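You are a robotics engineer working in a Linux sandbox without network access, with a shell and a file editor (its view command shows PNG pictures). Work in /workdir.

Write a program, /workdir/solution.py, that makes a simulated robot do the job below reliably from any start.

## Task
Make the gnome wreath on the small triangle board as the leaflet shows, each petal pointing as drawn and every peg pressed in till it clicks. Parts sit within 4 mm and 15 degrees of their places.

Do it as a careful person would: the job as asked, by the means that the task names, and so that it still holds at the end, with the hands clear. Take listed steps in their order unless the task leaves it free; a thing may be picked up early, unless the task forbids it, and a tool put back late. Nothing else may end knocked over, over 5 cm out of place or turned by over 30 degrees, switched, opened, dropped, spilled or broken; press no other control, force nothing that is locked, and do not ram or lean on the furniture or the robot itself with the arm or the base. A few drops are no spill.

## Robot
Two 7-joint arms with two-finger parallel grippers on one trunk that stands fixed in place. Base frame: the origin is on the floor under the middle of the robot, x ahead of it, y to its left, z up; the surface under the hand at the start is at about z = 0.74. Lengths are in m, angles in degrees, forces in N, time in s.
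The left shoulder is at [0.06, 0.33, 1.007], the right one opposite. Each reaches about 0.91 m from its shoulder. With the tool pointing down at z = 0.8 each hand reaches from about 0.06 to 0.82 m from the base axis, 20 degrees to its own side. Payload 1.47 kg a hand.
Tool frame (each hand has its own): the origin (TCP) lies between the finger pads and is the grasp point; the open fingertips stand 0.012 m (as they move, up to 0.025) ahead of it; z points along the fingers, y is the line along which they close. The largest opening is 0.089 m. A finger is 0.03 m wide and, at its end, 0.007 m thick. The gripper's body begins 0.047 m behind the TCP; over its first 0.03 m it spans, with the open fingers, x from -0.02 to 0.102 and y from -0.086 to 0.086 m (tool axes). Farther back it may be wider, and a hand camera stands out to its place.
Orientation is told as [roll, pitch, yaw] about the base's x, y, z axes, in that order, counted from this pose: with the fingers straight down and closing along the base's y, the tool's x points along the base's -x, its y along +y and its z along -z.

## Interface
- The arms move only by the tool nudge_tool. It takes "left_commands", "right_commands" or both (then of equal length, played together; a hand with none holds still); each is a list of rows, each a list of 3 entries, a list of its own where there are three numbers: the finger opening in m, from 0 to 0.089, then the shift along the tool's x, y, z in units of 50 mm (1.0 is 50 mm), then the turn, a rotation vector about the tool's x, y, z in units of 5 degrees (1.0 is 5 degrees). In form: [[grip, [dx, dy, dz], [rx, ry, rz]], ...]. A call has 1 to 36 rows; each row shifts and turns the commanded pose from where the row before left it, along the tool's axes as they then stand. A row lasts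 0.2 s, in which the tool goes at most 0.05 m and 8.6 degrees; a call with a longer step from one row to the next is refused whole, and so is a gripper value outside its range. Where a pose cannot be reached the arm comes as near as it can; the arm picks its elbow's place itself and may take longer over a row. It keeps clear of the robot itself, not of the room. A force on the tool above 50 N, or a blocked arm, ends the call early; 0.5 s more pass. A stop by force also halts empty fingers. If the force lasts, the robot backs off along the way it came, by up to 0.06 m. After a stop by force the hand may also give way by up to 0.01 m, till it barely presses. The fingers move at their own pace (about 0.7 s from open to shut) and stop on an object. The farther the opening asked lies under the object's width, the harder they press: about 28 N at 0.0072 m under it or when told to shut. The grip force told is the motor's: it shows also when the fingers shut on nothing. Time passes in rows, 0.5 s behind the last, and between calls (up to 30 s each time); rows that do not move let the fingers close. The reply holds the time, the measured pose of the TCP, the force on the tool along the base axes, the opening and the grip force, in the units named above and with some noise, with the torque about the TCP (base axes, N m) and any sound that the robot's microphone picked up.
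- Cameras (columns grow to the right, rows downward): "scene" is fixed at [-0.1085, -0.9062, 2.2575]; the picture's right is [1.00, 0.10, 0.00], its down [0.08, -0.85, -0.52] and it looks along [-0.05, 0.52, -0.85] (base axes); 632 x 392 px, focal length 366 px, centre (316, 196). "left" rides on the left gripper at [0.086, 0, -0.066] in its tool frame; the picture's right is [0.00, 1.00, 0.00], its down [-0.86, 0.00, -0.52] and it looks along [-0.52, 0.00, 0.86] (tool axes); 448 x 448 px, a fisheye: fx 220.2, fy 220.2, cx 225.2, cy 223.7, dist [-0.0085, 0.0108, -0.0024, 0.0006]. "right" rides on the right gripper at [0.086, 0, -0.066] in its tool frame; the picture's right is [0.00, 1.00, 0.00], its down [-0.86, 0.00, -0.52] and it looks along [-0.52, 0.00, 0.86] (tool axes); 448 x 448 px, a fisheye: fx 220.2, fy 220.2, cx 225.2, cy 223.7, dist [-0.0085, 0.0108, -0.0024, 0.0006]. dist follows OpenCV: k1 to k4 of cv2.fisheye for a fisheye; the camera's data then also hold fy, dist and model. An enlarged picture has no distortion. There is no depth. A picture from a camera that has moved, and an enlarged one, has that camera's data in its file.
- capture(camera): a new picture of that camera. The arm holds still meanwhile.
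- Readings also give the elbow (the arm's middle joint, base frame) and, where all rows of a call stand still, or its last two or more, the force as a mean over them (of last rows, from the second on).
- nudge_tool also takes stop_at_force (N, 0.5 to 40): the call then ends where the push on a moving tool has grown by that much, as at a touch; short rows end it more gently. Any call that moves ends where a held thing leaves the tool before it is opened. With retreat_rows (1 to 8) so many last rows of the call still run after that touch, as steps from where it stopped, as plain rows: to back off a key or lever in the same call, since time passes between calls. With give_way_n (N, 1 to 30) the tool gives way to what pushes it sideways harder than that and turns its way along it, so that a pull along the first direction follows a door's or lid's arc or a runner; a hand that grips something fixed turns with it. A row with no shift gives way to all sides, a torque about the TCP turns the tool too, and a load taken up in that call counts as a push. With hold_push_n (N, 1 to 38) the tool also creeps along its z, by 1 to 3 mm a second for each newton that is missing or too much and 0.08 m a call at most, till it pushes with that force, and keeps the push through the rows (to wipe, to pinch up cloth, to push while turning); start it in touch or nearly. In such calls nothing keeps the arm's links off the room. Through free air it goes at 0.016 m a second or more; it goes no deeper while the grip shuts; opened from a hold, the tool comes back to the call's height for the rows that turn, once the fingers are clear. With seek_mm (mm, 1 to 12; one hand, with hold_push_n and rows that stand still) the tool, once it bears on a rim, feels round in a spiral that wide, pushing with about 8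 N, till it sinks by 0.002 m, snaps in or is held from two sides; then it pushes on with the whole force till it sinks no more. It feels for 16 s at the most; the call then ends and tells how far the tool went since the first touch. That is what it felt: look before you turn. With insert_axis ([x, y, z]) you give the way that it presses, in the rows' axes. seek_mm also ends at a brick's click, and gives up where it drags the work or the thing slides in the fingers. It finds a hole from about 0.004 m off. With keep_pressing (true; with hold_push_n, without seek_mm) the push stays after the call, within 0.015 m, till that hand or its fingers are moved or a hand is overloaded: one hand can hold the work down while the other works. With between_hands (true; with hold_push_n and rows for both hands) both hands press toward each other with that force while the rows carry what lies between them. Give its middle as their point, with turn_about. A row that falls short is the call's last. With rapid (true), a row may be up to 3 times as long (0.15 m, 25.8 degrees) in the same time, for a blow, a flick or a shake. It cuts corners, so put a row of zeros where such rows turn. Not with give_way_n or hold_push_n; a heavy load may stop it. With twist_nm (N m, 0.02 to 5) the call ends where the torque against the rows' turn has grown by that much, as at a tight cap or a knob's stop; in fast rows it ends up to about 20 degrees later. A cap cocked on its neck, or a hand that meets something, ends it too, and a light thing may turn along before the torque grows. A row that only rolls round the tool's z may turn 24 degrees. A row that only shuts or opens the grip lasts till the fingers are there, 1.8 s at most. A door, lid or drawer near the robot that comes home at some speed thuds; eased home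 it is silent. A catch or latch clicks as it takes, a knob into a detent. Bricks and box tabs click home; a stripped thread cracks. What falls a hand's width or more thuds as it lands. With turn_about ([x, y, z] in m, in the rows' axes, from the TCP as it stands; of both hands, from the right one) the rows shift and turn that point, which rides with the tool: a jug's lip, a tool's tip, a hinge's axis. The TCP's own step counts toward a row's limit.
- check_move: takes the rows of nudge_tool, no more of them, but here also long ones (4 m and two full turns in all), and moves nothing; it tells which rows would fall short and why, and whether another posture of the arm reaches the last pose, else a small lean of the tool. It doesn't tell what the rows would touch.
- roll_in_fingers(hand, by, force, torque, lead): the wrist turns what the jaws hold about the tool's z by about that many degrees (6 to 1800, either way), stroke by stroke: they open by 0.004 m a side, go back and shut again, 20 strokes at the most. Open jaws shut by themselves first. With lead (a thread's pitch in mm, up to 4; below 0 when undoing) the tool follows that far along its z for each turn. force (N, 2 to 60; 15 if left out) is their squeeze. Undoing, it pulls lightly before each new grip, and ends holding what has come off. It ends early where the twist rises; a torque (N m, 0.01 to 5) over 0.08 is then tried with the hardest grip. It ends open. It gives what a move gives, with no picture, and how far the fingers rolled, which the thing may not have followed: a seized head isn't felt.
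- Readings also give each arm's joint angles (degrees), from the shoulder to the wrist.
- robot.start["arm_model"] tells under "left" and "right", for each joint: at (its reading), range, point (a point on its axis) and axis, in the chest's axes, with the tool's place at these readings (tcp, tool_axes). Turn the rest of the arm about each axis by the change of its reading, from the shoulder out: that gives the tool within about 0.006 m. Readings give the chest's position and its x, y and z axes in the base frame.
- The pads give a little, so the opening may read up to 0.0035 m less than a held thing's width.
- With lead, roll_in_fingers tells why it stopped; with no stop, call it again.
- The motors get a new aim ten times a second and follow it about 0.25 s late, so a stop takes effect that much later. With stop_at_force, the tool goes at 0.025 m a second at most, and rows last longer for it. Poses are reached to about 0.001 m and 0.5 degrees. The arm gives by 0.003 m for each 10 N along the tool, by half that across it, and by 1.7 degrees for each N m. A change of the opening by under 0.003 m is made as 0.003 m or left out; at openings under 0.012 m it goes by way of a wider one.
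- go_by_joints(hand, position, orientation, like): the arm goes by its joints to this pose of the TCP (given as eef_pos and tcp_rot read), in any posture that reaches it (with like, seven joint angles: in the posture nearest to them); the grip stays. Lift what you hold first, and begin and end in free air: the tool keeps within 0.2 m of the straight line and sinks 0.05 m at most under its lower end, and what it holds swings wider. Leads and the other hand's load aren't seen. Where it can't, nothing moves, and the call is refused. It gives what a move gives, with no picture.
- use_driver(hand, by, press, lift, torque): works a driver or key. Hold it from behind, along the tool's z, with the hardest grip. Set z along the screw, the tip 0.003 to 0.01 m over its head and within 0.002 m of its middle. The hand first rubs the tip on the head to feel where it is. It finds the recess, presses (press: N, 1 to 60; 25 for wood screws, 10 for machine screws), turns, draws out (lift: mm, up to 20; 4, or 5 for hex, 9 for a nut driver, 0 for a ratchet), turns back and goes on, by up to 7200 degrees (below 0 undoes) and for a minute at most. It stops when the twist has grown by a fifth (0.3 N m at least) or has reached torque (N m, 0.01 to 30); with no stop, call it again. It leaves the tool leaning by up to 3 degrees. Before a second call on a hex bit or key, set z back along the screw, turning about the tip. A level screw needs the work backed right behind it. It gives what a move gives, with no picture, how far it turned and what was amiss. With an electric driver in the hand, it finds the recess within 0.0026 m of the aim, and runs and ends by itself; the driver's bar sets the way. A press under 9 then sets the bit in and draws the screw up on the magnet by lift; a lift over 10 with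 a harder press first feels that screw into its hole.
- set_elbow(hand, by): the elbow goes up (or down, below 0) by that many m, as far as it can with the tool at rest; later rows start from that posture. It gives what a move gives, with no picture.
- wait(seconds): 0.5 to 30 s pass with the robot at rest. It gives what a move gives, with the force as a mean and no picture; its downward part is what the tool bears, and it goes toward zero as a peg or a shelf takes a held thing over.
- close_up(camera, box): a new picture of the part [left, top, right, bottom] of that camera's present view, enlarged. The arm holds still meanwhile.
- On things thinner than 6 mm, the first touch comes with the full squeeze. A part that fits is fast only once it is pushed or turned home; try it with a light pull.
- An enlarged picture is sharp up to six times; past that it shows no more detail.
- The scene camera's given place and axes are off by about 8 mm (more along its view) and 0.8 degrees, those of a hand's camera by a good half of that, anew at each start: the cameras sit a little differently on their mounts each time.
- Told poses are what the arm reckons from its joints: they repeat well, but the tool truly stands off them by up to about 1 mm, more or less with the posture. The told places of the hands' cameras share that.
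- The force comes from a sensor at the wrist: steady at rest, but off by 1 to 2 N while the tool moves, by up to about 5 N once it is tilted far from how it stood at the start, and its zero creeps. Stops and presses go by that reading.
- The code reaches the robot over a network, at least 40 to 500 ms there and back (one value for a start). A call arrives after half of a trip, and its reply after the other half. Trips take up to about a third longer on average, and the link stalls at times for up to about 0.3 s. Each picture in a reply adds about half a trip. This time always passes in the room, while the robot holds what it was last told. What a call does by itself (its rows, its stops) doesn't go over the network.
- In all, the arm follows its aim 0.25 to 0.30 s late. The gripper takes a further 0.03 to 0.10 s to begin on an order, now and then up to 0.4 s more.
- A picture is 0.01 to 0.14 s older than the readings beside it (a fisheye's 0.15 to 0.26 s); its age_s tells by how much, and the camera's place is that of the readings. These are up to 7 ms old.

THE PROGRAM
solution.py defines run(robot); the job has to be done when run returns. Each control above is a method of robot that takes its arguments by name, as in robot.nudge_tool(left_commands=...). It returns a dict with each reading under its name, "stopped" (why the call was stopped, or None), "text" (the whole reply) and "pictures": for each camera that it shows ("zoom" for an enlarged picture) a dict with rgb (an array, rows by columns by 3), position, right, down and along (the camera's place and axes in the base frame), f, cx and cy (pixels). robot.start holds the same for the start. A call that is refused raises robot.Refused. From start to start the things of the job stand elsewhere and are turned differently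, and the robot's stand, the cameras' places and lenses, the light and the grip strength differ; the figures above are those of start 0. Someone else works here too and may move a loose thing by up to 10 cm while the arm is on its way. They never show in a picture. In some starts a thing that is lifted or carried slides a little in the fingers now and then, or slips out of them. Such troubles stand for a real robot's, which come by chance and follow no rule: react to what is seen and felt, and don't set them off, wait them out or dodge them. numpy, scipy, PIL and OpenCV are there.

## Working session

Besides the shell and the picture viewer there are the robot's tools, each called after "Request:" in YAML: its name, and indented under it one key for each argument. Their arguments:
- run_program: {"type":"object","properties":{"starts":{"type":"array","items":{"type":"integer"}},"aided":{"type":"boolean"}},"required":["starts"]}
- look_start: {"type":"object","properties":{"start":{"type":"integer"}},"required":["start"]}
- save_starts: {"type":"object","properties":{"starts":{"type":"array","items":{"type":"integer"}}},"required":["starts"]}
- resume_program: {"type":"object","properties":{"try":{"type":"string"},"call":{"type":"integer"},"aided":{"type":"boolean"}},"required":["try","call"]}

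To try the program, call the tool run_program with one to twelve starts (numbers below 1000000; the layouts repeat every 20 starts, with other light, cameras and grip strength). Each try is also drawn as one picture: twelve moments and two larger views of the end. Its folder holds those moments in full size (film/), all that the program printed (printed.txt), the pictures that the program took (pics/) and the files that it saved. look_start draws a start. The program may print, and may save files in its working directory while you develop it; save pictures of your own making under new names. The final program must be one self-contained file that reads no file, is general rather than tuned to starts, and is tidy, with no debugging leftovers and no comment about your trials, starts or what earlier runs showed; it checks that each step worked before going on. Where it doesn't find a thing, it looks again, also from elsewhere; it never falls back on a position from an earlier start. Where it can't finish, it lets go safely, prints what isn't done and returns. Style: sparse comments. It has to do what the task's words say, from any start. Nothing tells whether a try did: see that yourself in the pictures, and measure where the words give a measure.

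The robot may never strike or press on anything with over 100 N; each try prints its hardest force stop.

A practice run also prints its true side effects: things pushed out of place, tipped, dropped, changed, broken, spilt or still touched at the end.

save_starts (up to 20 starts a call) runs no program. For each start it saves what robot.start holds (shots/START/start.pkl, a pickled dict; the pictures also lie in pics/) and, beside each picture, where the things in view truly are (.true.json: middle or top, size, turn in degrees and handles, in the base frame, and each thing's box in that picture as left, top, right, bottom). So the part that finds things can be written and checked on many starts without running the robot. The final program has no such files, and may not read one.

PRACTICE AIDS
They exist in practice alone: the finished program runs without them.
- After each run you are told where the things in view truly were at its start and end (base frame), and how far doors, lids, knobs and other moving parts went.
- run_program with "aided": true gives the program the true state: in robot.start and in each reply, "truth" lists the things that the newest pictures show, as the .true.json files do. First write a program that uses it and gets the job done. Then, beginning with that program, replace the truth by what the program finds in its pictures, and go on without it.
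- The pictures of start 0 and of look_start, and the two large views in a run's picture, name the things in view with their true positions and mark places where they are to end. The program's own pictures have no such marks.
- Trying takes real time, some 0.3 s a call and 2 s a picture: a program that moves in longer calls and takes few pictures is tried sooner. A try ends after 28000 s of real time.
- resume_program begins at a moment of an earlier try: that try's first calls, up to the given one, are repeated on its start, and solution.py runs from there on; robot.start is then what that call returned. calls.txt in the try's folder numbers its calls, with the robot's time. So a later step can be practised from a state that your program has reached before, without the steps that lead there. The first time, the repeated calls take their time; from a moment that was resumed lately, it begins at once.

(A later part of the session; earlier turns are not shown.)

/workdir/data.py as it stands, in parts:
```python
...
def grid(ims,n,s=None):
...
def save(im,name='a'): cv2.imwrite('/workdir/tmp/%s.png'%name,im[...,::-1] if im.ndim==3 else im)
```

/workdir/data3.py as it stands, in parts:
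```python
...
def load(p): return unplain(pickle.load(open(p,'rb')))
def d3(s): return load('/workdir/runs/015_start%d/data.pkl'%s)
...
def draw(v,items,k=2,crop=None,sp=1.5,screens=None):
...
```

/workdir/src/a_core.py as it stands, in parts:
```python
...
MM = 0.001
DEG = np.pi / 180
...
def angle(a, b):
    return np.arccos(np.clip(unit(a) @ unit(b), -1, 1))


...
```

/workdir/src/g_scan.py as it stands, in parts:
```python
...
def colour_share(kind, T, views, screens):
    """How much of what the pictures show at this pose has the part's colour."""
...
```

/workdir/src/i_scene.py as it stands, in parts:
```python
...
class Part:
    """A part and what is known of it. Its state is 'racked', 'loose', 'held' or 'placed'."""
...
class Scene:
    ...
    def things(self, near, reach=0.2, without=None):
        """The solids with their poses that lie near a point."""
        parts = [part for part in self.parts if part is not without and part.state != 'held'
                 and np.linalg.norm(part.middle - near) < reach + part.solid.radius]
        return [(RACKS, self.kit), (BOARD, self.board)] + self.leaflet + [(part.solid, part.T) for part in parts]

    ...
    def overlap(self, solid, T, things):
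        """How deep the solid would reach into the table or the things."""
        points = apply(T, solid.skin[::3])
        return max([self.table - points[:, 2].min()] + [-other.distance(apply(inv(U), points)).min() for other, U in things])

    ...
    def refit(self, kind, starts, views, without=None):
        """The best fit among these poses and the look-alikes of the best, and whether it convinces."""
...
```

```bash
cd /workdir && cat src/g_scan.py src/h_setup.py src/i_scene.py src/dev_log.py
```

```text
# ---------------------------------------------------------------- finding things

def edge_map(view, level, cell, low, high):
    """The picture's edge directions as laid on a level plane, and that map's corner."""
    height = view.eye[2] - level
    low = np.maximum(np.minimum(low, view.eye[:2] + 1.5 * (low - view.eye[:2])), view.eye[:2] - height)
    high = np.minimum(np.maximum(high, view.eye[:2] + 1.5 * (high - view.eye[:2])), view.eye[:2] + height)
    if np.any(high - low < 10 * cell):
        return None
    spots = np.dstack(np.meshgrid(np.arange(low[0], high[0], cell), np.arange(low[1], high[1], cell), [level]))
    soft = cv2.GaussianBlur(view.tones, (0, 0), 1.3 * cell * view.f / height)
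    flat = view.sample(soft @ np.float32([[1, 0], [0, 1.2], [0, 1.2]]), spots)
    slopes = np.dstack([cv2.Sobel(flat, -1, 1, 0), cv2.Sobel(flat, -1, 0, 1)]) / np.float32(8 * cell / MM)
    size = np.linalg.norm(slopes, axis=-1) + 1e-6
    peak = cv2.dilate(size, np.ones((5, 5), np.uint8))
    seen = view.holds(view.project(spots), 2) & (np.linalg.norm(spots - view.eye, axis=-1) < 1.42 * height)
    slopes *= (seen * (size / peak) ** 1.2 / np.hypot(size, 0.02))[..., None]
    return slopes, np.dstack([(slopes ** 2).sum(-1), seen]).astype(np.float32), low


def edge_cloud(views, low, high, table, cell):
    """Points in space where the pictures agree on an edge: a sweep of level planes."""
    maps = [(view.eye, edge_map(view, table, cell, low, high)) for view in views]
    size = np.ceil((high - low) / cell).astype(int)
    best, heights = np.zeros((2, size[1], size[0]), np.float32)
    for z in table + np.arange(-1.5, 85, 1.5) * MM:
        total, tally = np.zeros((size[1], size[0], 4), np.float32), np.zeros((size[1], size[0], 2), np.float32)
        for eye, (slopes, counts, corner) in (entry for entry in maps if entry[1]):
            scale = (eye[2] - table) / (eye[2] - z)
            offset = (eye[:2] + scale * (low - eye[:2]) - corner) / cell
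            first = np.clip(-offset / scale, 0, size).astype(int)
            last = np.clip((counts.shape[1::-1] - offset) / scale, 0, size).astype(int)
            if np.all(last > first):
                M = np.c_[scale * np.eye(2), offset + scale * first]
                for source, target in ((slopes, total), (counts, tally)):
                    target[first[1]:last[1], first[0]:last[0]] += cv2.warpAffine(
                        source, M, (last - first).tolist(), flags=cv2.INTER_LINEAR | cv2.WARP_INVERSE_MAP)
        pairs = tally[..., 1] * (tally[..., 1] - 1)
        agreement = cv2.GaussianBlur((np.einsum('ijk,ijk->ij', total, total) - tally[..., 0]) / (pairs + 4), (0, 0), 0.8)
        heights[agreement > best] = z
        best = np.maximum(best, agreement)
    rows, cols = np.nonzero((best > 0.17) & (best > 0.87 * cv2.dilate(best, np.ones((3, 3), np.uint8))))
    return np.c_[low[0] + cell * cols, low[1] + cell * rows, heights[rows, cols]]


def clumps(points, gap, least):
    """The groups of at least so many points that hang together, the largest first."""
    pairs = cKDTree(points).query_pairs(gap, output_type='ndarray')
    links = coo_matrix((np.ones(len(pairs)), pairs.T), shape=(len(points),) * 2)
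    labels = connected_components(links, directed=False)[1]
    counts = np.bincount(labels)
    return [points[labels == k] for k in np.argsort(-counts) if counts[k] >= least]


@lru_cache(maxsize=None)
def outlines(solid):
    """The solid's silhouette from every side, padded to one length, with weights."""
    sides = directions(250)
    found = [solid.outline(solid.middle + 0.25 * side, solid.radius / 10)[0] - solid.middle for side in sides]
    count = max(map(len, found))
    return (sides, np.array([np.resize(points, (count, 3)) for points in found]),
            np.array([np.arange(count) < len(points) for points in found]))


def guesses(solid, cloud, clump, table, starts=500):
    """Poses whose silhouettes from above lie along the cloud, at the clump; the best first."""
    cell, chance = 2 * MM, np.random.default_rng(len(cloud))
    low = cloud.min(0) - 0.02
    grid = np.full(np.ceil((cloud.max(0) + 0.02 - low) / cell).astype(int), -1)
    grid[tuple(((cloud - low) / cell).astype(int).T)] = np.arange(len(cloud))
    nearest = grid[tuple(ndimage.distance_transform_edt(grid < 0, return_distances=False, return_indices=True))]
    sides, shapes, valid = outlines(solid)
    seeds = clump[chance.integers(len(clump), size=60)]
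    seeds = np.array([cloud[np.linalg.norm(cloud - seed, axis=1) < solid.radius].mean(0) for seed in seeds])
    p = seeds[chance.integers(60, size=starts)] + chance.normal(0, 4 * MM, (starts, 3))
    R = Rotation.from_quat(chance.normal(size=(starts, 4))).as_matrix()
    for k, soft in enumerate(np.geomspace(8 * MM, 1.8 * MM, 18)):
        side = (R[:, 2] @ sides.T).argmax(1)
        points = shapes[side] @ R.transpose(0, 2, 1) + p[:, None]
        cells = np.clip(((points - low) / cell).astype(int), 0, np.array(grid.shape) - 1)
        pull = cloud[nearest[cells[..., 0], cells[..., 1], cells[..., 2]]] - points
        match = valid[side] / (1 + (pull ** 2).sum(-1) / soft ** 2)
        sunk = np.maximum(table - (points[..., 2]).min(1), 0)
        merit = (match - 0.45 * valid[side]).sum(1) - sunk / MM
        weights = (match ** 2 / (match ** 2).sum(1, keepdims=True))[..., None]
        centre = (weights * points).sum(1)
        arms = points - centre[:, None]
        spread = (weights * arms).transpose(0, 2, 1) @ arms
        inertia = np.trace(spread, axis1=1, axis2=2)[:, None, None] * np.eye(3) - spread + 1e-6 * np.eye(3)
        turn = np.linalg.solve(inertia, (weights * np.cross(arms, pull)).sum(1)[..., None])[..., 0]
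        step = Rotation.from_rotvec(1.5 * turn).as_matrix()
        R, p = step @ R, (step @ (p - centre)[..., None])[..., 0] + centre + 1.5 * (weights * pull).sum(1)
        keep = np.argsort(-merit)[:len(p) // 2 if k in (3, 7) else len(p)]
        R, p = R[keep], p[keep]
    return [pose(r, middle - r @ solid.middle) for r, middle in zip(R, p)]


def alike(solid, A, B, tolerance):
    """Whether the solid fills much the same space at both poses."""
    probes = np.vstack([piece[[0, len(piece) // 2, -1]] for piece in solid.pieces])
    return solid.distance(apply(inv(B) @ A, probes)).max() < tolerance


def colour_share(kind, T, views, screens):
    """How much of what the pictures show at this pose has the part's colour."""
    points = apply(T, SOLIDS[kind].skin[::5])
    votes = [[False]]
    for view in views:
        seen = points[in_sight(view, points, screens)]
        if len(seen):
            votes.append(has_colour(kind, view.tones_at(seen)))
    return np.concatenate(votes).mean()


def beside_colour(kind, cloud, views):
    """The cloud's points that most pictures show next to the part's colour."""
    votes, counts = np.zeros((2, len(cloud)))
    for view in views if len(cloud) else []:
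        size = 2 * int(2.5 * MM * view.f / (view.eye[2] - cloud[0, 2]) + 0.5) + 1
        mask = cv2.medianBlur(has_colour(kind, view.tones).astype(np.uint8), 3)
        seen = view.holds(view.project(cloud))
        if seen.any():
            votes[seen] += view.sample(cv2.dilate(mask, np.ones((size, size), np.uint8)), cloud[seen, None])[:, 0]
            counts[seen] += 1
    return cloud[votes > 0.6 * counts]


def from_above(views, point):
    return [view for view in views if angle(view.eye - point, Z) < 42 * DEG and view.holds(view.project(point), 10)]


def distinct(solid, poses, count):
    chosen = []
    for T in poses:
        if len(chosen) < count and not any(alike(solid, T, other, 4 * MM) for other in chosen):
            chosen.append(T)
    return chosen


# ---------------------------------------------------------------- getting one's bearings

class Setback(Exception):
    """A step that didn't work as meant."""


def holes_seen(view, board):
    return dark_dots(view, 6.5 * MM * view.f / np.linalg.norm(view.eye - board[:3, 3]))


def find_board(hands):
    """The board's rough pose, from the pattern of its holes."""
    for x, y in ((0.45, 0), (0.45, 0.18), (0.45, -0.18), (0.6, 0), (0.35, 0.1), (0.35, -0.1)):
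        arm = hands.left if y >= 0 else hands.right
        guess = shift([x, y, TABLE_HEIGHT - TABLE])
        arm.other.park()
        arm.move(arm.facing(guess[:3, 3], arm.sign * 90 * DEG, 0.38, 20 * DEG), rest=2)
        view = arm.look(guess[:3, 3], 0.25)
        dots = holes_seen(view, guess)
        if len(dots) >= 10:
            board, count = max((match_pattern(view.on_level(dots, guess[2, 3] + rise), HOLES, 4 * MM)
                                for rise in (0, -0.015, 0.015)), key=lambda match: match[1])
            if count >= 12:
                return board
    raise Setback("the board isn't in sight")


def slanted_views(arm, target):
    away = heading(arm.bearing(target))
    views = []
    for turn, lean in ((20, 0 * Z), (110, 25 * away), (110, -25 * away), (200, 30 * np.cross(away, Z))):
        arm.move(arm.facing(target, arm.bearing(target) + arm.sign * turn * DEG, 0.24, 15 * DEG, lean * DEG), rest=2)
        views.append(arm.look(target, 0.16))
    return views


def scan_side(arm, kit):
    """Pictures straight down over this arm's half of the table."""
    side = arm.sign * np.sign(kit[1, 1])
    views = []
    for lane, x in enumerate((0.21, 0.09, -0.03, -0.15)):
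        eyes = [apply(kit, [x + 0.025 * (-1) ** k, side * (0.06 * (1 - lane % 2) + 0.12 * k), 0.29]) for k in range(5)]
        views += arm.fly_over(eyes[::-1] if lane % 2 else eyes)
    return views


def calibrate(arm, views, board):
    """Fits the camera's seat on the hand and its tint; returns the board's pose as this arm sees it."""
    dots = [holes_seen(view, board) for view in views]

    def level(x):
        return pose(rot(Z * x[9]), x[6:9])

    def misses(x, pairs):
        for view in views:
            view.set_mount(CAMERA_MOUNT @ twist(x))
        errors = [(view.project(apply(level(x), holes)) - pixels).ravel() for view, holes, pixels in pairs]
        return np.concatenate(errors + [x[:3] / 0.02, x[3:6] / 0.05])

    x = np.r_[np.zeros(6), board[:3, 3], rotvec(board)[2]]
    for tolerance in (18, 10, 4, 2):
        pairs = []
        for view, pixels in zip(views, dots):
            miss, nearest = cKDTree(view.on_level(pixels, x[8])).query(apply(level(x), HOLES))
            pairs.append((view, HOLES[miss < tolerance * MM], pixels[nearest[miss < tolerance * MM]]))
        x = least_squares(misses, x, loss='soft_l1', f_scale=0.3, x_scale=1e-3, args=(pairs,)).x
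        misses(x, pairs)
    if sum(len(holes) for _, holes, _ in pairs) < 40:
        raise Setback("too few of the board's holes are seen")
    arm.mount, arm.cast = CAMERA_MOUNT @ twist(x), colour_cast(views[:4], level(x))
    for view in views:
        view.cast = arm.cast
    return level(x)


# ---------------------------------------------------------------- the model of the table

def turned(axis, degrees, about):
    return [shift(about) @ pose(rot(axis * turn * DEG)) @ shift(-about) for turn in degrees]


def look_alikes(kind):
    """Changes of pose that leave the part's outline much the same."""
    if 'petal' in kind:
        middle = (LEAF_ROOT + LEAF_TIP) / 2 * MM
        return [end @ roll for end in turned(LEAF_NORMAL, (0, 180), middle)
                for roll in turned(LEAF_AXIS, range(0, 360, 60), middle)]
    if kind == 'brim':
        return [shift(X * along) @ roll for roll in turned(X, range(0, 360, 90), Z * 0.0175)
                for along in (0, -0.008, 0.008)]
    if kind == 'snowflake':
        return [flip @ spin for flip in turned(X, (0, 180), Z * 0.002)
                for spin in turned(Z, (0, 20, 40), Z * 0.002)]
    middle = SOLIDS[kind].pieces[0].mean(0)
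    return [shift(middle) @ pose(rot(between(Z, way))) @ shift(-middle) for way in np.vstack([Z, directions(120)])]


class Part:
    """A part and what is known of it. Its state is 'racked', 'loose', 'held' or 'placed'."""

    def __init__(self, kind, T, state):
        self.kind, self.solid, self.T, self.state = kind, SOLIDS[kind], T, state
        self.misses = []

    @property
    def middle(self):
        return apply(self.T, self.solid.middle)


class Scene:
    def __init__(self, board):
        self.kit = self.board = board
        self.table = board[2, 3] + TABLE
        self.parts = []
        self.leaflet = []
        self.clutter = np.zeros((0, 3))

    def things(self, near, reach=0.2, without=None):
        """The solids with their poses that lie near a point."""
        parts = [part for part in self.parts if part is not without and part.state != 'held'
                 and np.linalg.norm(part.middle - near) < reach + part.solid.radius]
        return [(RACKS, self.kit), (BOARD, self.board)] + self.leaflet + [(part.solid, part.T) for part in parts]

    def move_board(self, board):
        for part in self.parts:
            if part.state == 'placed':
                part.T = board @ inv(self.board) @ part.T
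        self.board = board

    def overlap(self, solid, T, things):
        """How deep the solid would reach into the table or the things."""
        points = apply(T, solid.skin[::3])
        return max([self.table - points[:, 2].min()] + [-other.distance(apply(inv(U), points)).min() for other, U in things])

    def confirms(self, kind, fit, views, things):
        least_score, least_colour = EVIDENCE[kind]
        return fit.score > least_score and colour_share(kind, fit.T, views, things) > least_colour

    def check_holders(self, views):
        for kind, place in HOLDERS:
            part = Part(kind, self.kit @ place, 'racked')
            seen, things = from_above(views, part.middle), self.things(part.middle, 0.05)
            fit = track(part.solid, part.T, seen, things, (3, 2, 1.5), LEVEL)
            if self.confirms(kind, fit, seen, things) and np.linalg.norm(fit.T[:3, 3] - part.T[:3, 3]) < 3 * MM:
                part.T = fit.T
                self.parts.append(part)

    def find_leaflet(self, cloud):
        """Looks for a broad slope behind the tray and fills the space under it."""
        behind = cloud[apply(inv(self.kit), cloud)[:, 0] > 0.18] - self.table * Z
        best = np.zeros((0, 3)), 0, 0, 0
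        for yaw in np.arange(-45, 46) * DEG:
            for slope in np.arange(35, 71, 5) * DEG:
                foot = behind @ (heading(yaw) - Z / np.tan(slope))
                bins = np.round(foot / 0.004)
                values, counts = np.unique(bins[behind[:, 2] > 0.012], return_counts=True)
                if len(counts) and counts.max() > best[1]:
                    best = behind[np.abs(bins - values[counts.argmax()]) <= 1], counts.max(), yaw, slope
        points, count, yaw, slope = best
        if count > 100:
            points = clumps(points, 0.04, 1)[0] @ rot(Z * yaw) / MM
            foot, sides = np.median(points[:, 0] - points[:, 2] / np.tan(slope)), [points[:, 1].min() - 5, points[:, 1].max() + 5]
            wedge = np.vstack([box((foot - 4, foot + 400), sides, [0]), box([foot + 240 / np.tan(slope)], sides, [244])])
            self.leaflet = [(Solid(wedge), pose(rot(Z * yaw), self.table * Z))]

    def unexplained(self, cloud, things):
        for solid, T in things:
            near = np.linalg.norm(cloud - apply(T, solid.middle), axis=1) < solid.radius + 0.01
            near[near] = solid.distance(apply(inv(T), cloud[near])) < (2.5 if solid in (RACKS, BOARD) else 4) * MM
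            cloud = cloud[~near]
        return cloud

    def refit(self, kind, starts, views, without=None):
        """The best fit among these poses and the look-alikes of the best, and whether it convinces."""
        solid = SOLIDS[kind]
        things = self.things(apply(starts[0], solid.middle), 0.12, without)

        def penalty(T):
            return 2 * max(self.overlap(solid, T, things) / MM - 3, 0)

        fit = best_fit(solid, starts, views, things, penalty)
        if fit.score < 0.7 * EVIDENCE[kind][0]:
            return fit, False
        fit = best_fit(solid, [fit.T @ change for change in look_alikes(kind)], views, things, penalty)
        taken = any(np.linalg.norm(apply(T, other.middle) - apply(fit.T, solid.middle)) < 6 * MM for other, T in things)
        return fit, self.confirms(kind, fit, views, things) and penalty(fit.T) < 5 and not taken

    def wanting(self):
        """The kinds of which fewer parts are known than the job takes."""
        return [kind for kind in SOLIDS
                if sum(part.kind == kind for part in self.parts) < sum(step[0] == kind for step in STEPS)]

    def search(self, views, middle, span, kinds):
        """Adds the loose parts that the pictures show within span of the middle; returns doubtful spots."""
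        cloud = edge_cloud(views, middle[:2] - span, middle[:2] + span, self.table, 1.25 * MM)
        cloud = cloud[cloud[:, 2] > self.table + 2.5 * MM]
        if not self.leaflet:
            self.find_leaflet(cloud)
        cloud = self.unexplained(cloud, self.things(middle, 1))
        doubts = []
        for kind in kinds:
            solid, coloured = SOLIDS[kind], beside_colour(kind, cloud, views)
            queue = clumps(coloured, 7 * MM, 30)
            while queue:
                clump = queue.pop(0)
                nearby = coloured[cKDTree(clump).query(coloured)[0] < solid.radius]
                starts = distinct(solid, guesses(solid, nearby, clump, self.table), 8)
                fit, sure = self.refit(kind, starts, from_above(views, clump.mean(0)))
                if sure:
                    self.parts.append(Part(kind, fit.T, 'loose'))
                    cloud, coloured, *queue = (self.unexplained(points, [(solid, fit.T)])
                                               for points in [cloud, coloured, clump] + queue)
                    queue = [points for points in queue if len(points) >= 30]
                else:
                    share = colour_share(kind, fit.T, from_above(views, clump.mean(0)), [])
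                    doubts.append((fit.score * share, kind, apply(fit.T, solid.middle)))
        kept = np.any(np.abs(self.clutter[:, :2] - middle[:2]) > span, axis=1)
        self.clutter = np.vstack([self.clutter[kept]] + clumps(cloud, 5 * MM, 60))
        return [(kind, spot) for _, kind, spot in sorted(doubts, key=lambda doubt: -doubt[0])]


import pickle, time
LOG = open('log.txt', 'w')
def log(*a):
    print(*a, file=LOG, flush=True)
_call = Hands.call
NCALL = [0]
def _logged(self, control, **k):
    t0 = time.time()
    r = _call(self, control, **k)
    NCALL[0] += 1
    side = k.get('hand') or k.get('camera') or ('left' if 'left_commands' in k else 'right')
    extra = {a: v for a, v in r.items() if not any(a.endswith(e) for e in ('_eef_pos', '_tcp_rot', '_force', '_torque', '_grip_width', '_joint angles', '_elbow', 'mean force')) and a not in ('text', 't', 'pictures', 'truth', 'chest position', 'chest axes', 'stopped') and 'allow' not in a}
    opts = {a: v for a, v in k.items() if not a.endswith('commands') and a not in ('hand', 'camera', 'position', 'orientation', 'like')}
    if control == 'check_move':
        log('   #%d check' % NCALL[0], side[0], r['text'][:300].replace('\n', ' | '))
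    elif control == 'close_up':
        log('   #%d pic' % NCALL[0], side[0], '%.1fs' % (time.time() - t0))
    else:
        log('   #%d' % NCALL[0], r.get('t'), control[:5], side[0], len(k.get(side + '_commands', [])), opts or '', r.get(side + '_eef_pos'), r.get(side + '_tcp_rot'), 'F', r.get(side + '_force'), 'w', r.get(side + '_grip_width'),
            'q', [int(v) for v in r.get(side + '_joint angles', [])], extra or '', '%.1fs' % (time.time() - t0))
    return r
Hands.call = _logged
def dump(name, obj):
    def plain(o):
        if isinstance(o, View):
            return dict(view=True, rgb=o.rgb, f=o.f, cx=o.centre[0] + .5, cy=o.centre[1] + .5, side=o.side, tool=o.tool, mount=inv(o.tool) @ o.T, hands=o.hands, cast=o.cast)
        if isinstance(o, dict): return {k: plain(v) for k, v in o.items()}
        if isinstance(o, (list, tuple)): return [plain(v) for v in o]
        return o
    pickle.dump(plain(obj), open(name + '.pkl', 'wb'))
```

```bash
cd /workdir && cat data.py data3.py se2.py se3.py src/dev_collect3.py src/dev_ho.py build.sh; ls runs; ls tmp | head -100
```

```text
import pickle,glob,json,sys,numpy as np,cv2
def load_src(*names, g=None):
    g = g if g is not None else {}
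    for n in names: exec(compile(open('/workdir/src/%s.py'%n).read(),n,'exec'),g)
    return g
def path(s):
    return glob.glob('/workdir/runs/01[0-2]_start%d/data.pkl'%s)[0]
def raw(s): return pickle.load(open(path(s),'rb'))
def grid(ims,n,s=None):
    out=[]
    for i in ims:
        if s:
            k=s/max(i.shape[:2]);i=cv2.resize(i,None,fx=k,fy=k,interpolation=cv2.INTER_AREA if k<1 else cv2.INTER_CUBIC)
            o=np.zeros((s,s,3),np.uint8);o[:i.shape[0],:i.shape[1]]=i[:s,:s];i=o
        out.append(i)
    while len(out)%n: out.append(out[0]*0)
    return np.vstack([np.hstack(out[i:i+n]) for i in range(0,len(out),n)])
def save(im,name='a'): cv2.imwrite('/workdir/tmp/%s.png'%name,im[...,::-1] if im.ndim==3 else im)
from data import *
import time
load_src('a_core','b_shapes','c_arm','d_camera','e_track','f_models','g_scan','h_setup','i_scene',g=globals())
S3=[1,2,4,9,10,13,15,18,19]
def V(d): return View(d,d['side'],d['tool'],d['mount'],d['hands'],d['cast'])
def unplain(o):
    if isinstance(o,dict): return V(o) if o.get('view') is True else {k:unplain(v) for k,v in o.items()}
    if isinstance(o,list): return [unplain(v) for v in o]
    return o
def load(p): return unplain(pickle.load(open(p,'rb')))
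def d3(s): return load('/workdir/runs/015_start%d/data.pkl'%s)
def show(P,lo,hi,tab,cell=.001):
    n=np.ceil((hi-lo)/cell).astype(int)+2;im=np.zeros((n[1],n[0],3),np.uint8)
    col=cv2.applyColorMap(np.clip((P[:,2]-tab)/.085*235+20,0,255).astype(np.uint8)[None],cv2.COLORMAP_TURBO)[0,:,::-1]
    u=((P[:,:2]-lo)/cell+.5).astype(int)
    for a in(0,1):
        for b in(0,1): im[u[:,1]+a,u[:,0]+b]=col
    return im
def draw(v,items,k=2,crop=None,sp=1.5,screens=None):
    im=cv2.resize(np.clip(255*(v.rgb/255.)**0.8,0,255).astype(np.uint8),None,fx=k,fy=k,interpolation=cv2.INTER_CUBIC)
    for it in items:
        solid,T=it[:2]
        p,n,_=solid.outline(apply(inv(T),v.eye),sp*MM);p=apply(T,p)
        if screens is not None: p=p[in_sight(v,p+n@T[:3,:3].T*MM,screens)]
        for u in np.clip((v.project(p)+.5)*k-.5,-1e4,1e4): cv2.circle(im,(int(u[0]*16),int(u[1]*16)),12,it[2] if len(it)>2 else (0,255,0),-1,cv2.LINE_AA,4)
    if crop:
        solid,T=items[0][:2];c=apply(T,solid.middle);u=v.project(c)*k;r=int(k*np.linalg.norm(v.project(c+crop*np.array(across(unit(c-v.eye))))-v.project(c),axis=1).mean())
        r=min(max(r,20),900);im=cv2.getRectSubPix(im,(2*r,2*r),(float(u[0]),float(u[1])))
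    return im
def truth(s): return json.load(open(glob.glob('/workdir/shots/%d/pics/*scene*.true.json'%s)[0]))['things']
import data3,os
from data3 import *
cv2.setNumThreads(1)
_ec=edge_cloud
for s in map(int,sys.argv[1:]):
    d=d3(s);vs=d['survey'];B=d['boards'][0];t=time.time();f='tmp/cl%d.npy'%s
    def ec(*a):
        if not os.path.exists(f): np.save(f,_ec(*a))
        return np.load(f)
    data3.edge_cloud=ec
    sc=Scene(B);sc.check_holders(vs);n=len(sc.parts)
    db=sc.search(vs,B[:3,3]+[.07,0,0],np.array([.29,.56]),sc.wanting())
    tr=np.array([t['centre'] for t in truth(s)]);out=[]
    for p in sc.parts:
        u=from_above(vs,p.middle);th=sc.things(p.middle,.1,p);ft=track(p.solid,p.T,u,th,(1.5,))
        e=np.linalg.norm(tr-p.middle,axis=1).min()/MM
        if p.state=='loose' or ft.score<.42: out.append('%s%s %.2f/%.2f e%.0f'%(p.kind[0],'*'*(p.state!='loose'),ft.score,colour_share(p.kind,p.T,u,th),e if 'petal' in p.kind else 0))
    print(s,'%.0fs'%(time.time()-t),n,len(sc.parts),'want',sc.wanting(),[(k,np.round(q,2).tolist()) for k,q in db if k in sc.wanting()][:2],' | '.join(out),flush=True)
    pickle.dump([(p.kind,p.T,p.state) for p in sc.parts],open('tmp/parts%d.pkl'%s,'wb'))
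import data3,os
from data3 import *
cv2.setNumThreads(1)
KIND={'white':'white petal','red':'red petal','flake':'snowflake'}
R=[]
for s in map(int,sys.argv[2:]):
    d=d3(s);B=d['boards'][0];ps=pickle.load(open('tmp/parts%d.pkl'%s,'rb'));out=[]
    for i,(name,P,vs) in enumerate(d['close']):
        kind=KIND.get(name,name);sc=Scene(B);sc.parts=[Part(*p) for p in ps];t=time.time()
        c=[p for p in sc.parts if p.kind==kind and np.linalg.norm((p.middle-P)[:2])<.025]
        if c: sc.parts.remove(c[0])
        n=len(sc.parts);db=sc.search(vs,P,np.array([.09,.09]),[kind])
        new=sc.parts[n:]
        if not new: out.append(name[0]+' MISS');continue
        p=new[0];th=sc.things(p.middle,.1,p);ft=track(p.solid,p.T,vs,th,(1.5,))
        e=(np.linalg.norm(p.T[:3,3]-c[0].T[:3,3])/MM,angle(p.T[:3,2],c[0].T[:3,2])/DEG) if c else (-1,-1)
        out.append('%s%s %.2f/%.2f d%.1f a%.0f o%.1f'%(name[0],'+'*(len(new)-1),ft.score,colour_share(kind,p.T,vs,th),*e,sc.overlap(p.solid,p.T,th)/MM))
        R.append((s,i,kind,p.T))
    print(s,'%.0fs'%(time.time()-t),' | '.join(out),flush=True)
pickle.dump(R,open('tmp/close%s.pkl'%sys.argv[1],'wb'))
def run(robot):
    H = Hands(robot); L, R = H
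    key = np.array(robot.start['left_eef_pos'] + robot.start['right_eef_pos'])
    s = min(TAB, key=lambda s: np.abs(key - TAB[s][0]).sum())
    out = dict(layout=s, cal=[], survey=[], close=[], start=robot.start, boards=[])
    B = find_board(H); log('board', B[:3, 3])
    for a in (L, R):
        a.other.park()
        cal = slanted_views(a, B[:3, 3]); sv = scan_side(a, B)
        b = calibrate(a, cal + sv, B); out['boards'].append(b); log(b[:3, 3], rotvec(b), a.cast)
        out['cal'] += cal; out['survey'] += sv
        for name, x, y in TAB[s][1]:
            if (name == 'white') != (a is R): continue
            P = np.array([x + 0.006, y - 0.007, 0.76])
            out['close'].append((name, P, a.circle(P, 0.11 if name == 'brim' else 0.08)))
    dump('data', out)
def run(robot):
    H = Hands(robot); L, R = H
    out = []
    def pics(tag):
        for a in H:
            r = H.call('capture', camera=a.side)
        r = H.call('close_up', camera='scene', box=[250,110,410,240])
    def check(a, goal):
        r = H.call('check_move', **{a.side + '_commands': a.rows(a.path(goal, 0.02, 8 * DEG)[:36])})
        log({k: v for k, v in r.items() if k != 'text'})
    P = pose(rot(-Z * 90 * DEG), [0.490 - 0.027, -0.003 - 0.2595, 0.763])
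    gs = pose(np.array([-X, Y, -Z]).T, np.array([-4.5, 0, 31]) * MM)
    u = np.array([np.cos(26 * DEG), 0, np.sin(26 * DEG)])
    L.move(pose(tool_rotation(45 * DEG), [0.4, 0.25, 1.05]))
    R.opening = 0.036
    R.move(P @ gs @ shift(-Z * 0.06)); R.move(P @ gs, step=0.015, rest=1); R.set_opening(0)
    R.move(P @ gs @ shift(-Z * 0.15), step=0.03)
    # petal x along +X, stem top toward up-right
    zp = unit(np.array([0, -1.0, 1.0])); Ph = pose(np.array([X, np.cross(zp, X), zp]).T, [0.42, 0, 0.92])
    zt = -Y
    gl = pose(np.array([u, np.cross(zt, u), zt]).T, np.array([83.5, 0, 49.5]) * MM - u * 0.036 - zt * 0.015)
    log('left goal', to_rpy(Ph @ gl), 'right', to_rpy(Ph @ gs))
    R.move(Ph @ gs, rest=2)
    L.opening = 0.035
    L.move(Ph @ gl @ shift(-Z * 0.1), rest=2); pics('a')
    check(L, Ph @ gl)
    check(L, Ph @ gl @ shift(Z * 0.05))
    log(L.move(Ph @ gl, step=0.015, rest=2)); pics('b')
    L.set_opening(0); pics('c')
    R.set_opening(0.036); pics('d')
    R.move(Ph @ gs @ shift(-Z * 0.07), step=0.02, rest=2); pics('e')
    for w in (0.004, 0.006, 0.0):
        L.set_opening(w); H.call('capture', camera='right')
    R.move(Ph @ gs, step=0.015, rest=2)
    R.set_opening(0); pics('f')
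    L.set_opening(0.035); L.move(Ph @ gl @ shift(-Z * 0.1), step=0.02, rest=2); pics('g')
    L.move(pose(tool_rotation(45 * DEG), [0.4, 0.25, 1.05]))
    G = pose(rot(-Z * 90 * DEG), [0.490, -0.003 - 0.146, 0.7622])
    R.move(G @ gs @ shift(-Z * 0.06)); R.move(G @ gs @ shift(-Z * 0.016), step=0.015, rest=2); H.call('capture', camera='right')
    R.play([R.aim] * 3, hold_push_n=25, seek_mm=5)
    R.set_opening(0.036); R.move(R.aim @ shift(-Z * 0.08))
#!/bin/bash
# usage: build.sh part...   (names in src/ without .py)
cd /workdir/src; cat $(for n in "$@"; do echo $n.py; done) > ../solution.py; cd ..; python -m py_compile solution.py
002_start1
003_start0
004_start0
005_start0
006_start0
007_start0
008_start0
009_start0
010_start0
010_start1
010_start4
011_start10
011_start11
011_start2
011_start3
011_start5
011_start6
011_start7
011_start8
011_start9
012_start12
012_start13
012_start14
012_start15
012_start16
012_start17
012_start18
012_start19
013_start0
014_start1
014_start10
014_start12
014_start13
014_start15
014_start17
014_start18
014_start19
014_start2
014_start4
014_start6
014_start9
015_start1
015_start10
015_start13
015_start15
015_start18
015_start19
015_start2
015_start4
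015_start9
a.png
b.png
cl1.npy
cl10.npy
cl13.npy
cl15.npy
cl18.npy
cl19.npy
cl2.npy
cl4.npy
cl9.npy
closea.pkl
closeb.pkl
leaflet.png
lefts0.png
lefts1.png
o2
parts1.pkl
parts10.pkl
parts13.pkl
parts15.pkl
parts18.pkl
parts19.pkl
parts2.pkl
parts4.pkl
parts9.pkl
pc.pkl
```

View /workdir/start0/pics/000_scene.png

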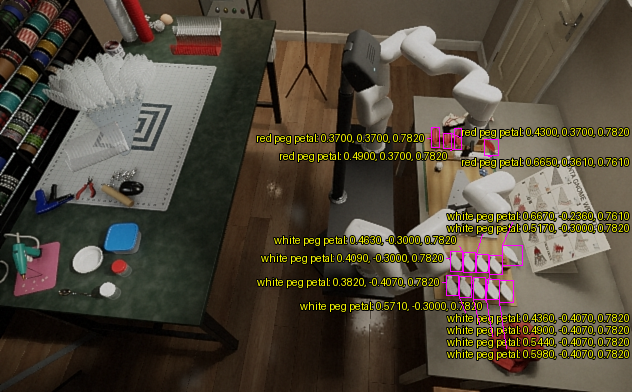

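```bash
cd /workdir && export OMP_NUM_THREADS=1 OPENBLAS_NUM_THREADS=1 && cat > t1.py <<'E'
from data3 import *
KIND={'white':'white petal','red':'red petal','flake':'snowflake'}
rows=[]
for s,names in ((4,('pompom','white')),(13,('flake',)),(1,('brim',)),(19,('flake',))):
    d=d3(s);B=d['boards'][0];ps=pickle.load(open('tmp/parts%d.pkl'%s,'rb'))
    for name,P,vs in d['close']:
        if name not in names: continue
        kind=KIND.get(name,name);sc=Scene(B);sc.parts=[Part(*p) for p in ps]
        c=[p for p in sc.parts if p.kind==kind and np.linalg.norm((p.middle-P)[:2])<.035]
        if not c: print(s,name,'none');continue
        t=time.time();fit,sure=sc.refit(kind,[c[0].T],vs,c[0]);th=sc.things(c[0].middle,.12,c[0])
        print(s,name,'%.2f'%fit.score,sure,'%.2f'%colour_share(kind,fit.T,vs,th),np.round((fit.T[:3,3]-c[0].T[:3,3])/MM,1),round(angle(fit.T[:3,2],c[0].T[:3,2])/DEG),'ov %.1f'%(sc.overlap(c[0].solid,fit.T,th)/MM),'%.1fs'%(time.time()-t),np.round(fit.T[:3,2],2))
        rows+=[draw(v,[(c[0].solid,fit.T,(0,255,0))],3,crop=c[0].solid.radius*1.3) for v in vs]
save(grid(rows,5,260))
E
timeout 500 python t1.py
```

```text
4 pompom 0.51 True 0.99 [ 0.8  0.9 -0.5] 3 ov 1.3 4.6s [-0.14  0.99 -0.06]
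4 white 0.66 True 1.00 [-0.1  0.1  0.4] 1 ov 2.0 0.6s [ 0.91 -0.41 -0.02]
4 white 0.74 True 1.00 [ 0.3 -0.5 -0.2] 1 ov 2.9 0.6s [-0.34  0.18 -0.92]
13 flake 0.77 True 0.62 [0.2 0.2 0.4] 0 ov -3.5 1.1s [ 0.01 -0.    1.  ]
1 brim 0.73 True 0.95 [ 14.   -7.1 -18.6] 89 ov -1.3 0.8s [-0.9   0.42  0.11]
19 flake 0.77 True 0.65 [ 0.  -0.4 -3.7] 179 ov -3.8 1.1s [0.01 0.   1.  ]
```

View /workdir/tmp/a.png

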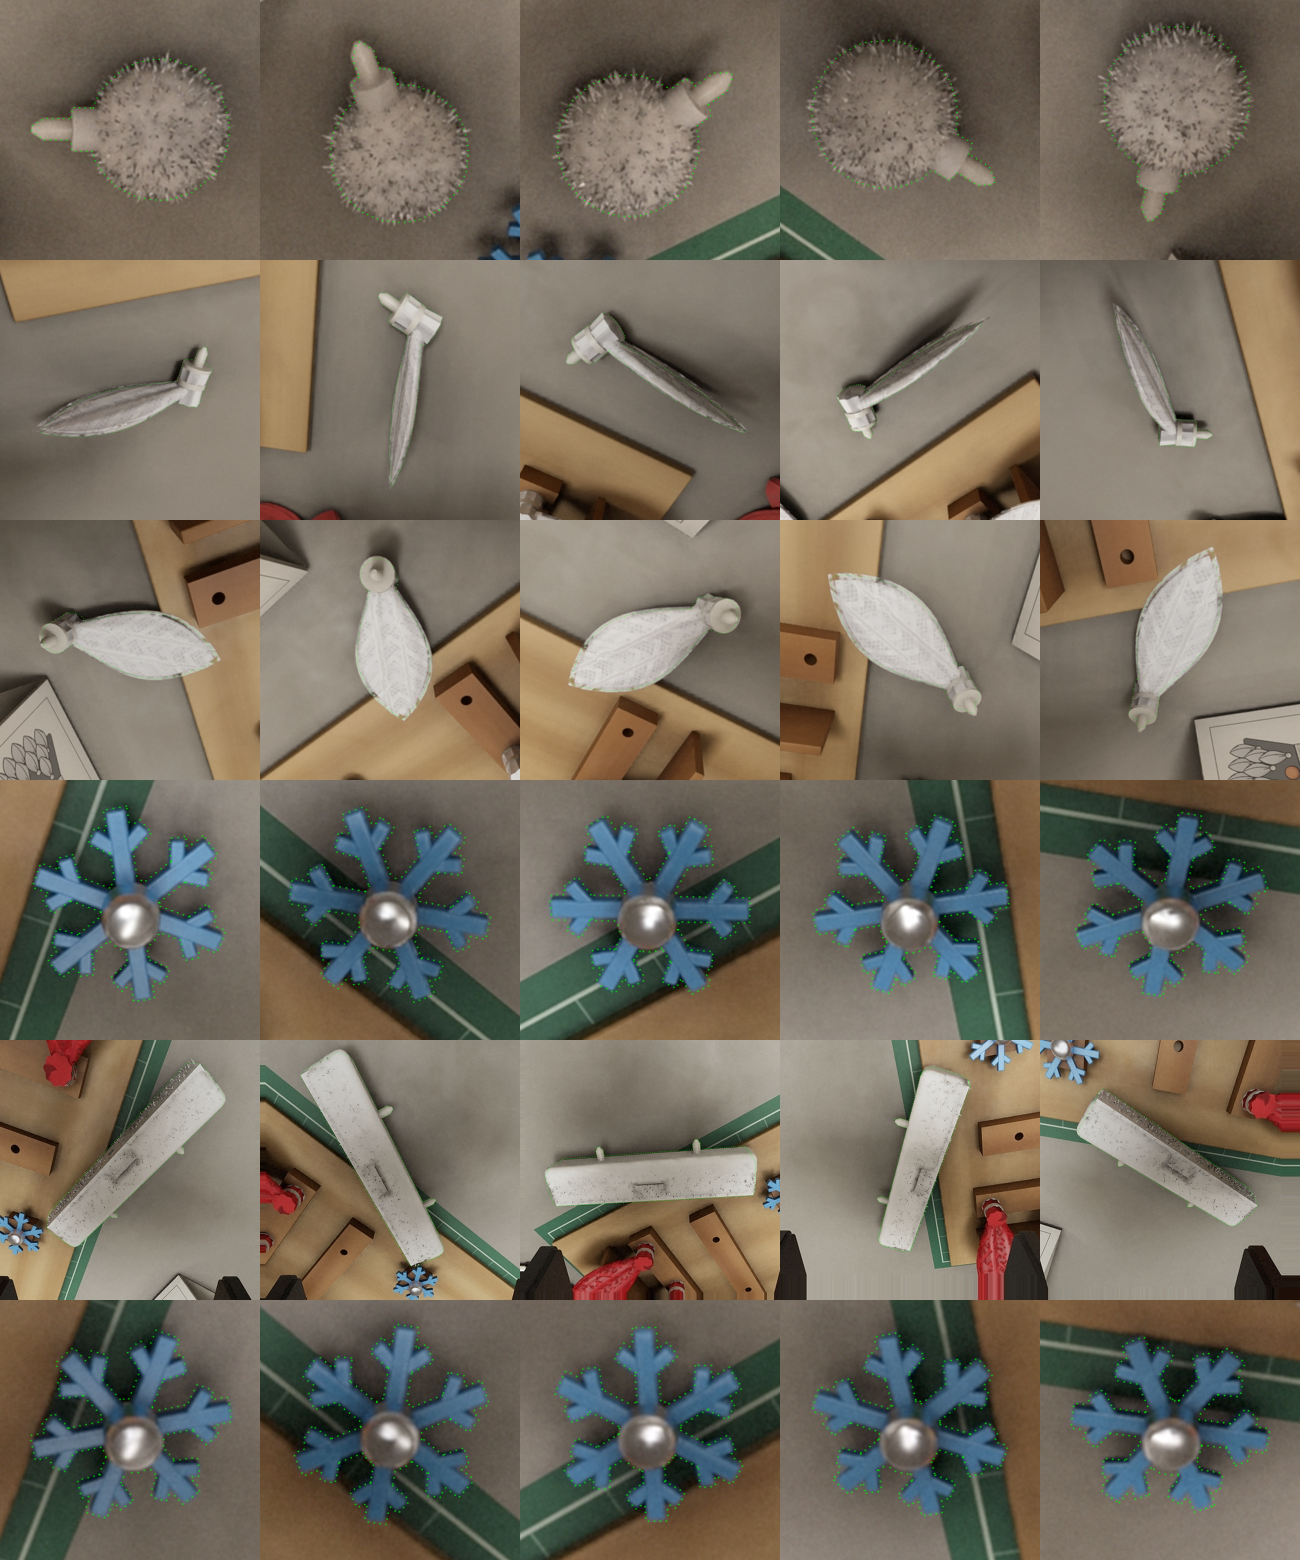

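```bash
cd /workdir && export OMP_NUM_THREADS=1 OPENBLAS_NUM_THREADS=1 && grep -h "#" runs/013_start0/log.txt | cut -c1-260 | head -60; cat kit0.py | head -30; python - <<'E'
import pickle,numpy as np
d=pickle.load(open('/workdir/shots/0/start.pkl','rb'))
print(d.keys()); print(d['arm_model']['left'])
E
```

```text
   #1 1.8 nudge l 6  [0.3998, 0.2496, 1.0496] [0.1, 0.1, 45.1] F [-0.1, 0.4, 0.5] w 0.0887 q [31, -26, -14, 127, -6, 78, -115]  1.4s
   #2 5.0 nudge r 12  [0.4632, -0.2587, 0.8544] [0.0, 0.2, -90.2] F [-0.2, -0.4, 0.1] w 0.0359 q [67, -2, -57, 138, -3, 42, -77]  2.2s
   #3 6.8 nudge r 6  [0.4627, -0.2582, 0.7941] [0.1, 0.2, -90.0] F [-0.4, -0.2, 0.4] w 0.0359 q [65, 12, -54, 141, 18, 33, -93]  1.2s
   #4 8.5 nudge r 3  [0.4627, -0.2582, 0.7941] [0.1, 0.2, -90.0] F [-0.1, -0.3, 0.3] w 0.0127 q [65, 12, -54, 141, 18, 33, -93]  1.7s
   #5 10.3 nudge r 6  [0.4624, -0.2584, 0.9446] [0.0, 0.1, -89.9] F [0.0, -0.5, 0.3] w 0.0127 q [67, -17, -54, 131, -16, 60, -66]  2.2s
   #6 13.9 nudge r 15  [0.4157, -0.0223, 0.9418] [45.3, -0.1, 0.0] F [0.2, -0.1, -0.2] w 0.0127 q [110, -46, -81, 144, -14, 22, -143]  4.4s
   #7 17.9 nudge l 17  [0.471, 0.0574, 1.0253] [42.0, 17.9, 161.0] F [0.1, -0.9, 0.4] w 0.0348 q [29, -7, -10, 125, 51, 57, -35]  4.4s
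   #8 None captu l 0  None None F None w None q [] {'taken': ''} 1.1s
   #9 None captu r 0  None None F None w None q [] {'taken': ''} 0.6s
   #10 pic s 0.4s
   #11 check l every row is in reach
   #12 check l every row is in reach
   #13 20.9 nudge l 9  [0.4707, -0.0134, 0.954] [42.0, 18.0, 161.0] F [0.2, -0.7, 0.4] w 0.0348 q [33, 3, -5, 125, 61, 45, -40]  2.7s
   #14 None captu l 0  None None F None w None q [] {'taken': ''} 0.7s
   #15 None captu r 0  None None F None w None q [] {'taken': ''} 0.5s
   #16 pic s 0.5s
   #17 22.9 nudge l 3  [0.4699, -0.0146, 0.9544] [41.5, 17.5, 161.1] F [-1.1, -3.4, 1.8] w 0.0055 q [33, 3, -5, 125, 60, 45, -39]  2.1s
   #18 None captu l 0  None None F None w None q [] {'taken': ''} 0.5s
   #19 None captu r 0  None None F None w None q [] {'taken': ''} 0.6s
   #20 pic s 0.4s
   #21 24.7 nudge r 3  [0.415, -0.0217, 0.9419] [45.0, -0.2, -0.1] F [0.0, -0.3, -0.1] w 0.0355 q [110, -46, -80, 144, -14, 22, -143]  2.0s
   #22 None captu l 0  None None F None w None q [] {'taken': ''} 0.6s
   #23 None captu r 0  None None F None w None q [] {'taken': ''} 0.5s
   #24 pic s 0.4s
   #25 26.8 nudge r 6  [0.4148, -0.0717, 0.9914] [45.0, -0.2, -0.1] F [0.3, -0.4, -0.3] w 0.0355 q [96, -52, -69, 143, -15, 35, -143]  2.2s
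   #26 None captu l 0  None None F None w None q [] {'taken': ''} 0.5s
   #27 None captu r 0  None None F None w None q [] {'taken': ''} 0.6s
   #28 pic s 0.4s
   #29 28.4 nudge l 3  [0.4707, -0.0131, 0.954] [42.0, 18.0, 161.0] F [0.3, -1.0, 0.1] w 0.0044 q [33, 3, -5, 125, 61, 45, -40]  1.3s
   #30 None captu r 0  None None F None w None q [] {'taken': ''} 0.6s
   #31 30.3 nudge l 3  [0.4707, -0.0131, 0.9541] [42.0, 18.0, 161.0] F [0.1, -0.8, 0.4] w 0.0061 q [33, 3, -5, 125, 61, 45, -40] {'heard': 'thud'} 2.6s
   #32 None captu r 0  None None F None w None q [] {'taken': ''} 0.6s
   #33 31.9 nudge l 3  [0.4707, -0.0131, 0.954] [42.0, 18.0, 161.0] F [0.2, -1.0, 0.3] w 0.0 q [33, 3, -5, 125, 61, 45, -40]  1.0s
   #34 None captu r 0  None None F None w None q [] {'taken': ''} 0.5s
   #35 34.0 nudge r 7  [0.4158, -0.0222, 0.9419] [45.0, -0.2, -0.1] F [0.3, -0.3, -0.2] w 0.0355 q [110, -46, -80, 144, -15, 22, -143]  1.7s
   #36 35.4 nudge r 3  [0.4158, -0.0222, 0.9419] [45.0, -0.2, -0.1] F [0.3, -0.4, -0.4] w 0.0 q [110, -46, -80, 144, -15, 22, -143]  1.2s
   #37 None captu l 0  None None F None w None q [] {'taken': ''} 0.5s
   #38 None captu r 0  None None F None w None q [] {'taken': ''} 0.5s
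   #39 pic s 0.4s
   #40 37.4 nudge l 3  [0.4707, -0.0131, 0.954] [42.0, 18.0, 161.0] F [0.0, -0.7, 0.2] w 0.0348 q [33, 3, -5, 125, 61, 45, -40]  1.2s
   #41 39.4 nudge l 7  [0.471, 0.0573, 1.0249] [42.0, 18.0, 161.0] F [0.0, -1.0, 0.1] w 0.0348 q [28, -7, -10, 125, 51, 57, -35]  1.5s
   #42 None captu l 0  None None F None w None q [] {'taken': ''} 0.7s
   #43 None captu r 0  None None F None w None q [] {'taken': ''} 0.6s
   #44 pic s 0.4s
   #45 43.4 nudge l 15  [0.3998, 0.2501, 1.0497] [0.1, 0.3, 44.7] F [0.0, -0.2, 0.2] w 0.0348 q [31, -26, -15, 127, -6, 78, -115]  3.0s
   #46 46.6 nudge r 13  [0.4903, -0.1446, 0.8532] [0.1, 0.0, -90.0] F [-0.3, -0.6, -0.1] w 0.0 q [147, -15, -122, 126, -18, 46, -53]  2.6s
   #47 48.3 nudge r 5  [0.4899, -0.1444, 0.8092] [0.2, 0.0, -89.9] F [0.0, -0.5, 0.3] w 0.0 q [152, -22, -128, 127, -26, 41, -47]  1.4s
   #48 None captu r 0  None None F None w None q [] {'taken': ''} 0.6s
   #49 67.0 nudge r 3 {'hold_push_n': 25, 'seek_mm': 5} [0.4887, -0.1431, 0.7861] [0.4, -0.1, -90.5] F [-0.2, -3.0, 8.9] w 0.0 q [154, -25, -130, 127, -32, 39, -43] {'the right tool went since the first touch': [-0.001, 0.0006, 0.0]} 49.9s
   #50 69.0 nudge r 3  [0.4885, -0.143, 0.7864] [0.3, -0.1, -90.5] F [0.2, -0.5, 0.8] w 0.0359 q [154, -25, -130, 127, -32, 39, -43]  6.4s
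   #51 70.1 nudge r 2  [0.4859, -0.1421, 0.8623] [0.2, -0.1, -90.0] F [0.0, -0.9, -0.5] w 0.0359 q [144, -15, -118, 126, -18, 47, -52]  1.6s
KIT={0:(.49,0),1:(.49,0),2:(.44,-.05),3:(.49,.05),4:(.39,0),5:(.39,0),6:(.49,-.05),7:(.39,.05),8:(.44,-.05),9:(.39,-.05),10:(.39,-.1),11:(.49,-.05),12:(.44,.05),13:(.44,.1),14:(.39,-.05),15:(.44,.05),16:(.39,-.1),17:(.44,.05),18:(.39,-.1),19:(.54,-.05)}
dict_keys(['stopped', 'text', 't', 'left_eef_pos', 'left_tcp_rot', 'left_force', 'left_torque', 'left_grip_width', 'left_finger_force', 'left_joint angles', 'left_elbow', 'right_eef_pos', 'right_tcp_rot', 'right_force', 'right_torque', 'right_grip_width', 'right_finger_force', 'right_joint angles', 'right_elbow', 'chest position', 'chest axes', 'pictures', 'arm_model'])
{'at': [46.73, -13.06, -7.6, 110.55, -1.75, 82.44, -140.4], 'range': [[-175.0, 175.0], [-116.0, 118.0], [-175.0, 175.0], [-3.0, 181.0], [-175.0, 175.0], [-95.0, 178.0], [-175.0, 175.0]], 'point': [[0.06, 0.33, 0.0], [0.06, 0.33, 0.0], [0.0146, 0.3782, 0.2854], [0.0544, 0.3461, 0.2972], [0.3256, 0.1252, 0.3287], [0.3256, 0.1252, 0.3287], [0.3842, 0.0769, 0.2316]], 'axis': [[0.0, 0.0, -1.0], [0.7281, 0.6855, 0.0], [0.1549, -0.1645, -0.9741], [0.6333, 0.7733, -0.0299], [-0.7643, 0.6311, 0.1322], [0.6367, 0.7711, 0.0003], [0.0003, -0.0007, 1.0]], 'slides': [False, False, False, False, False, False, False], 'tcp': [0.3841, 0.077, 0.0818], 'tool_axes': [[-1.0, -0.0008, 0.0003], [-0.0008, 1.0, 0.0007], [-0.0003, 0.0007, -1.0]]}
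```

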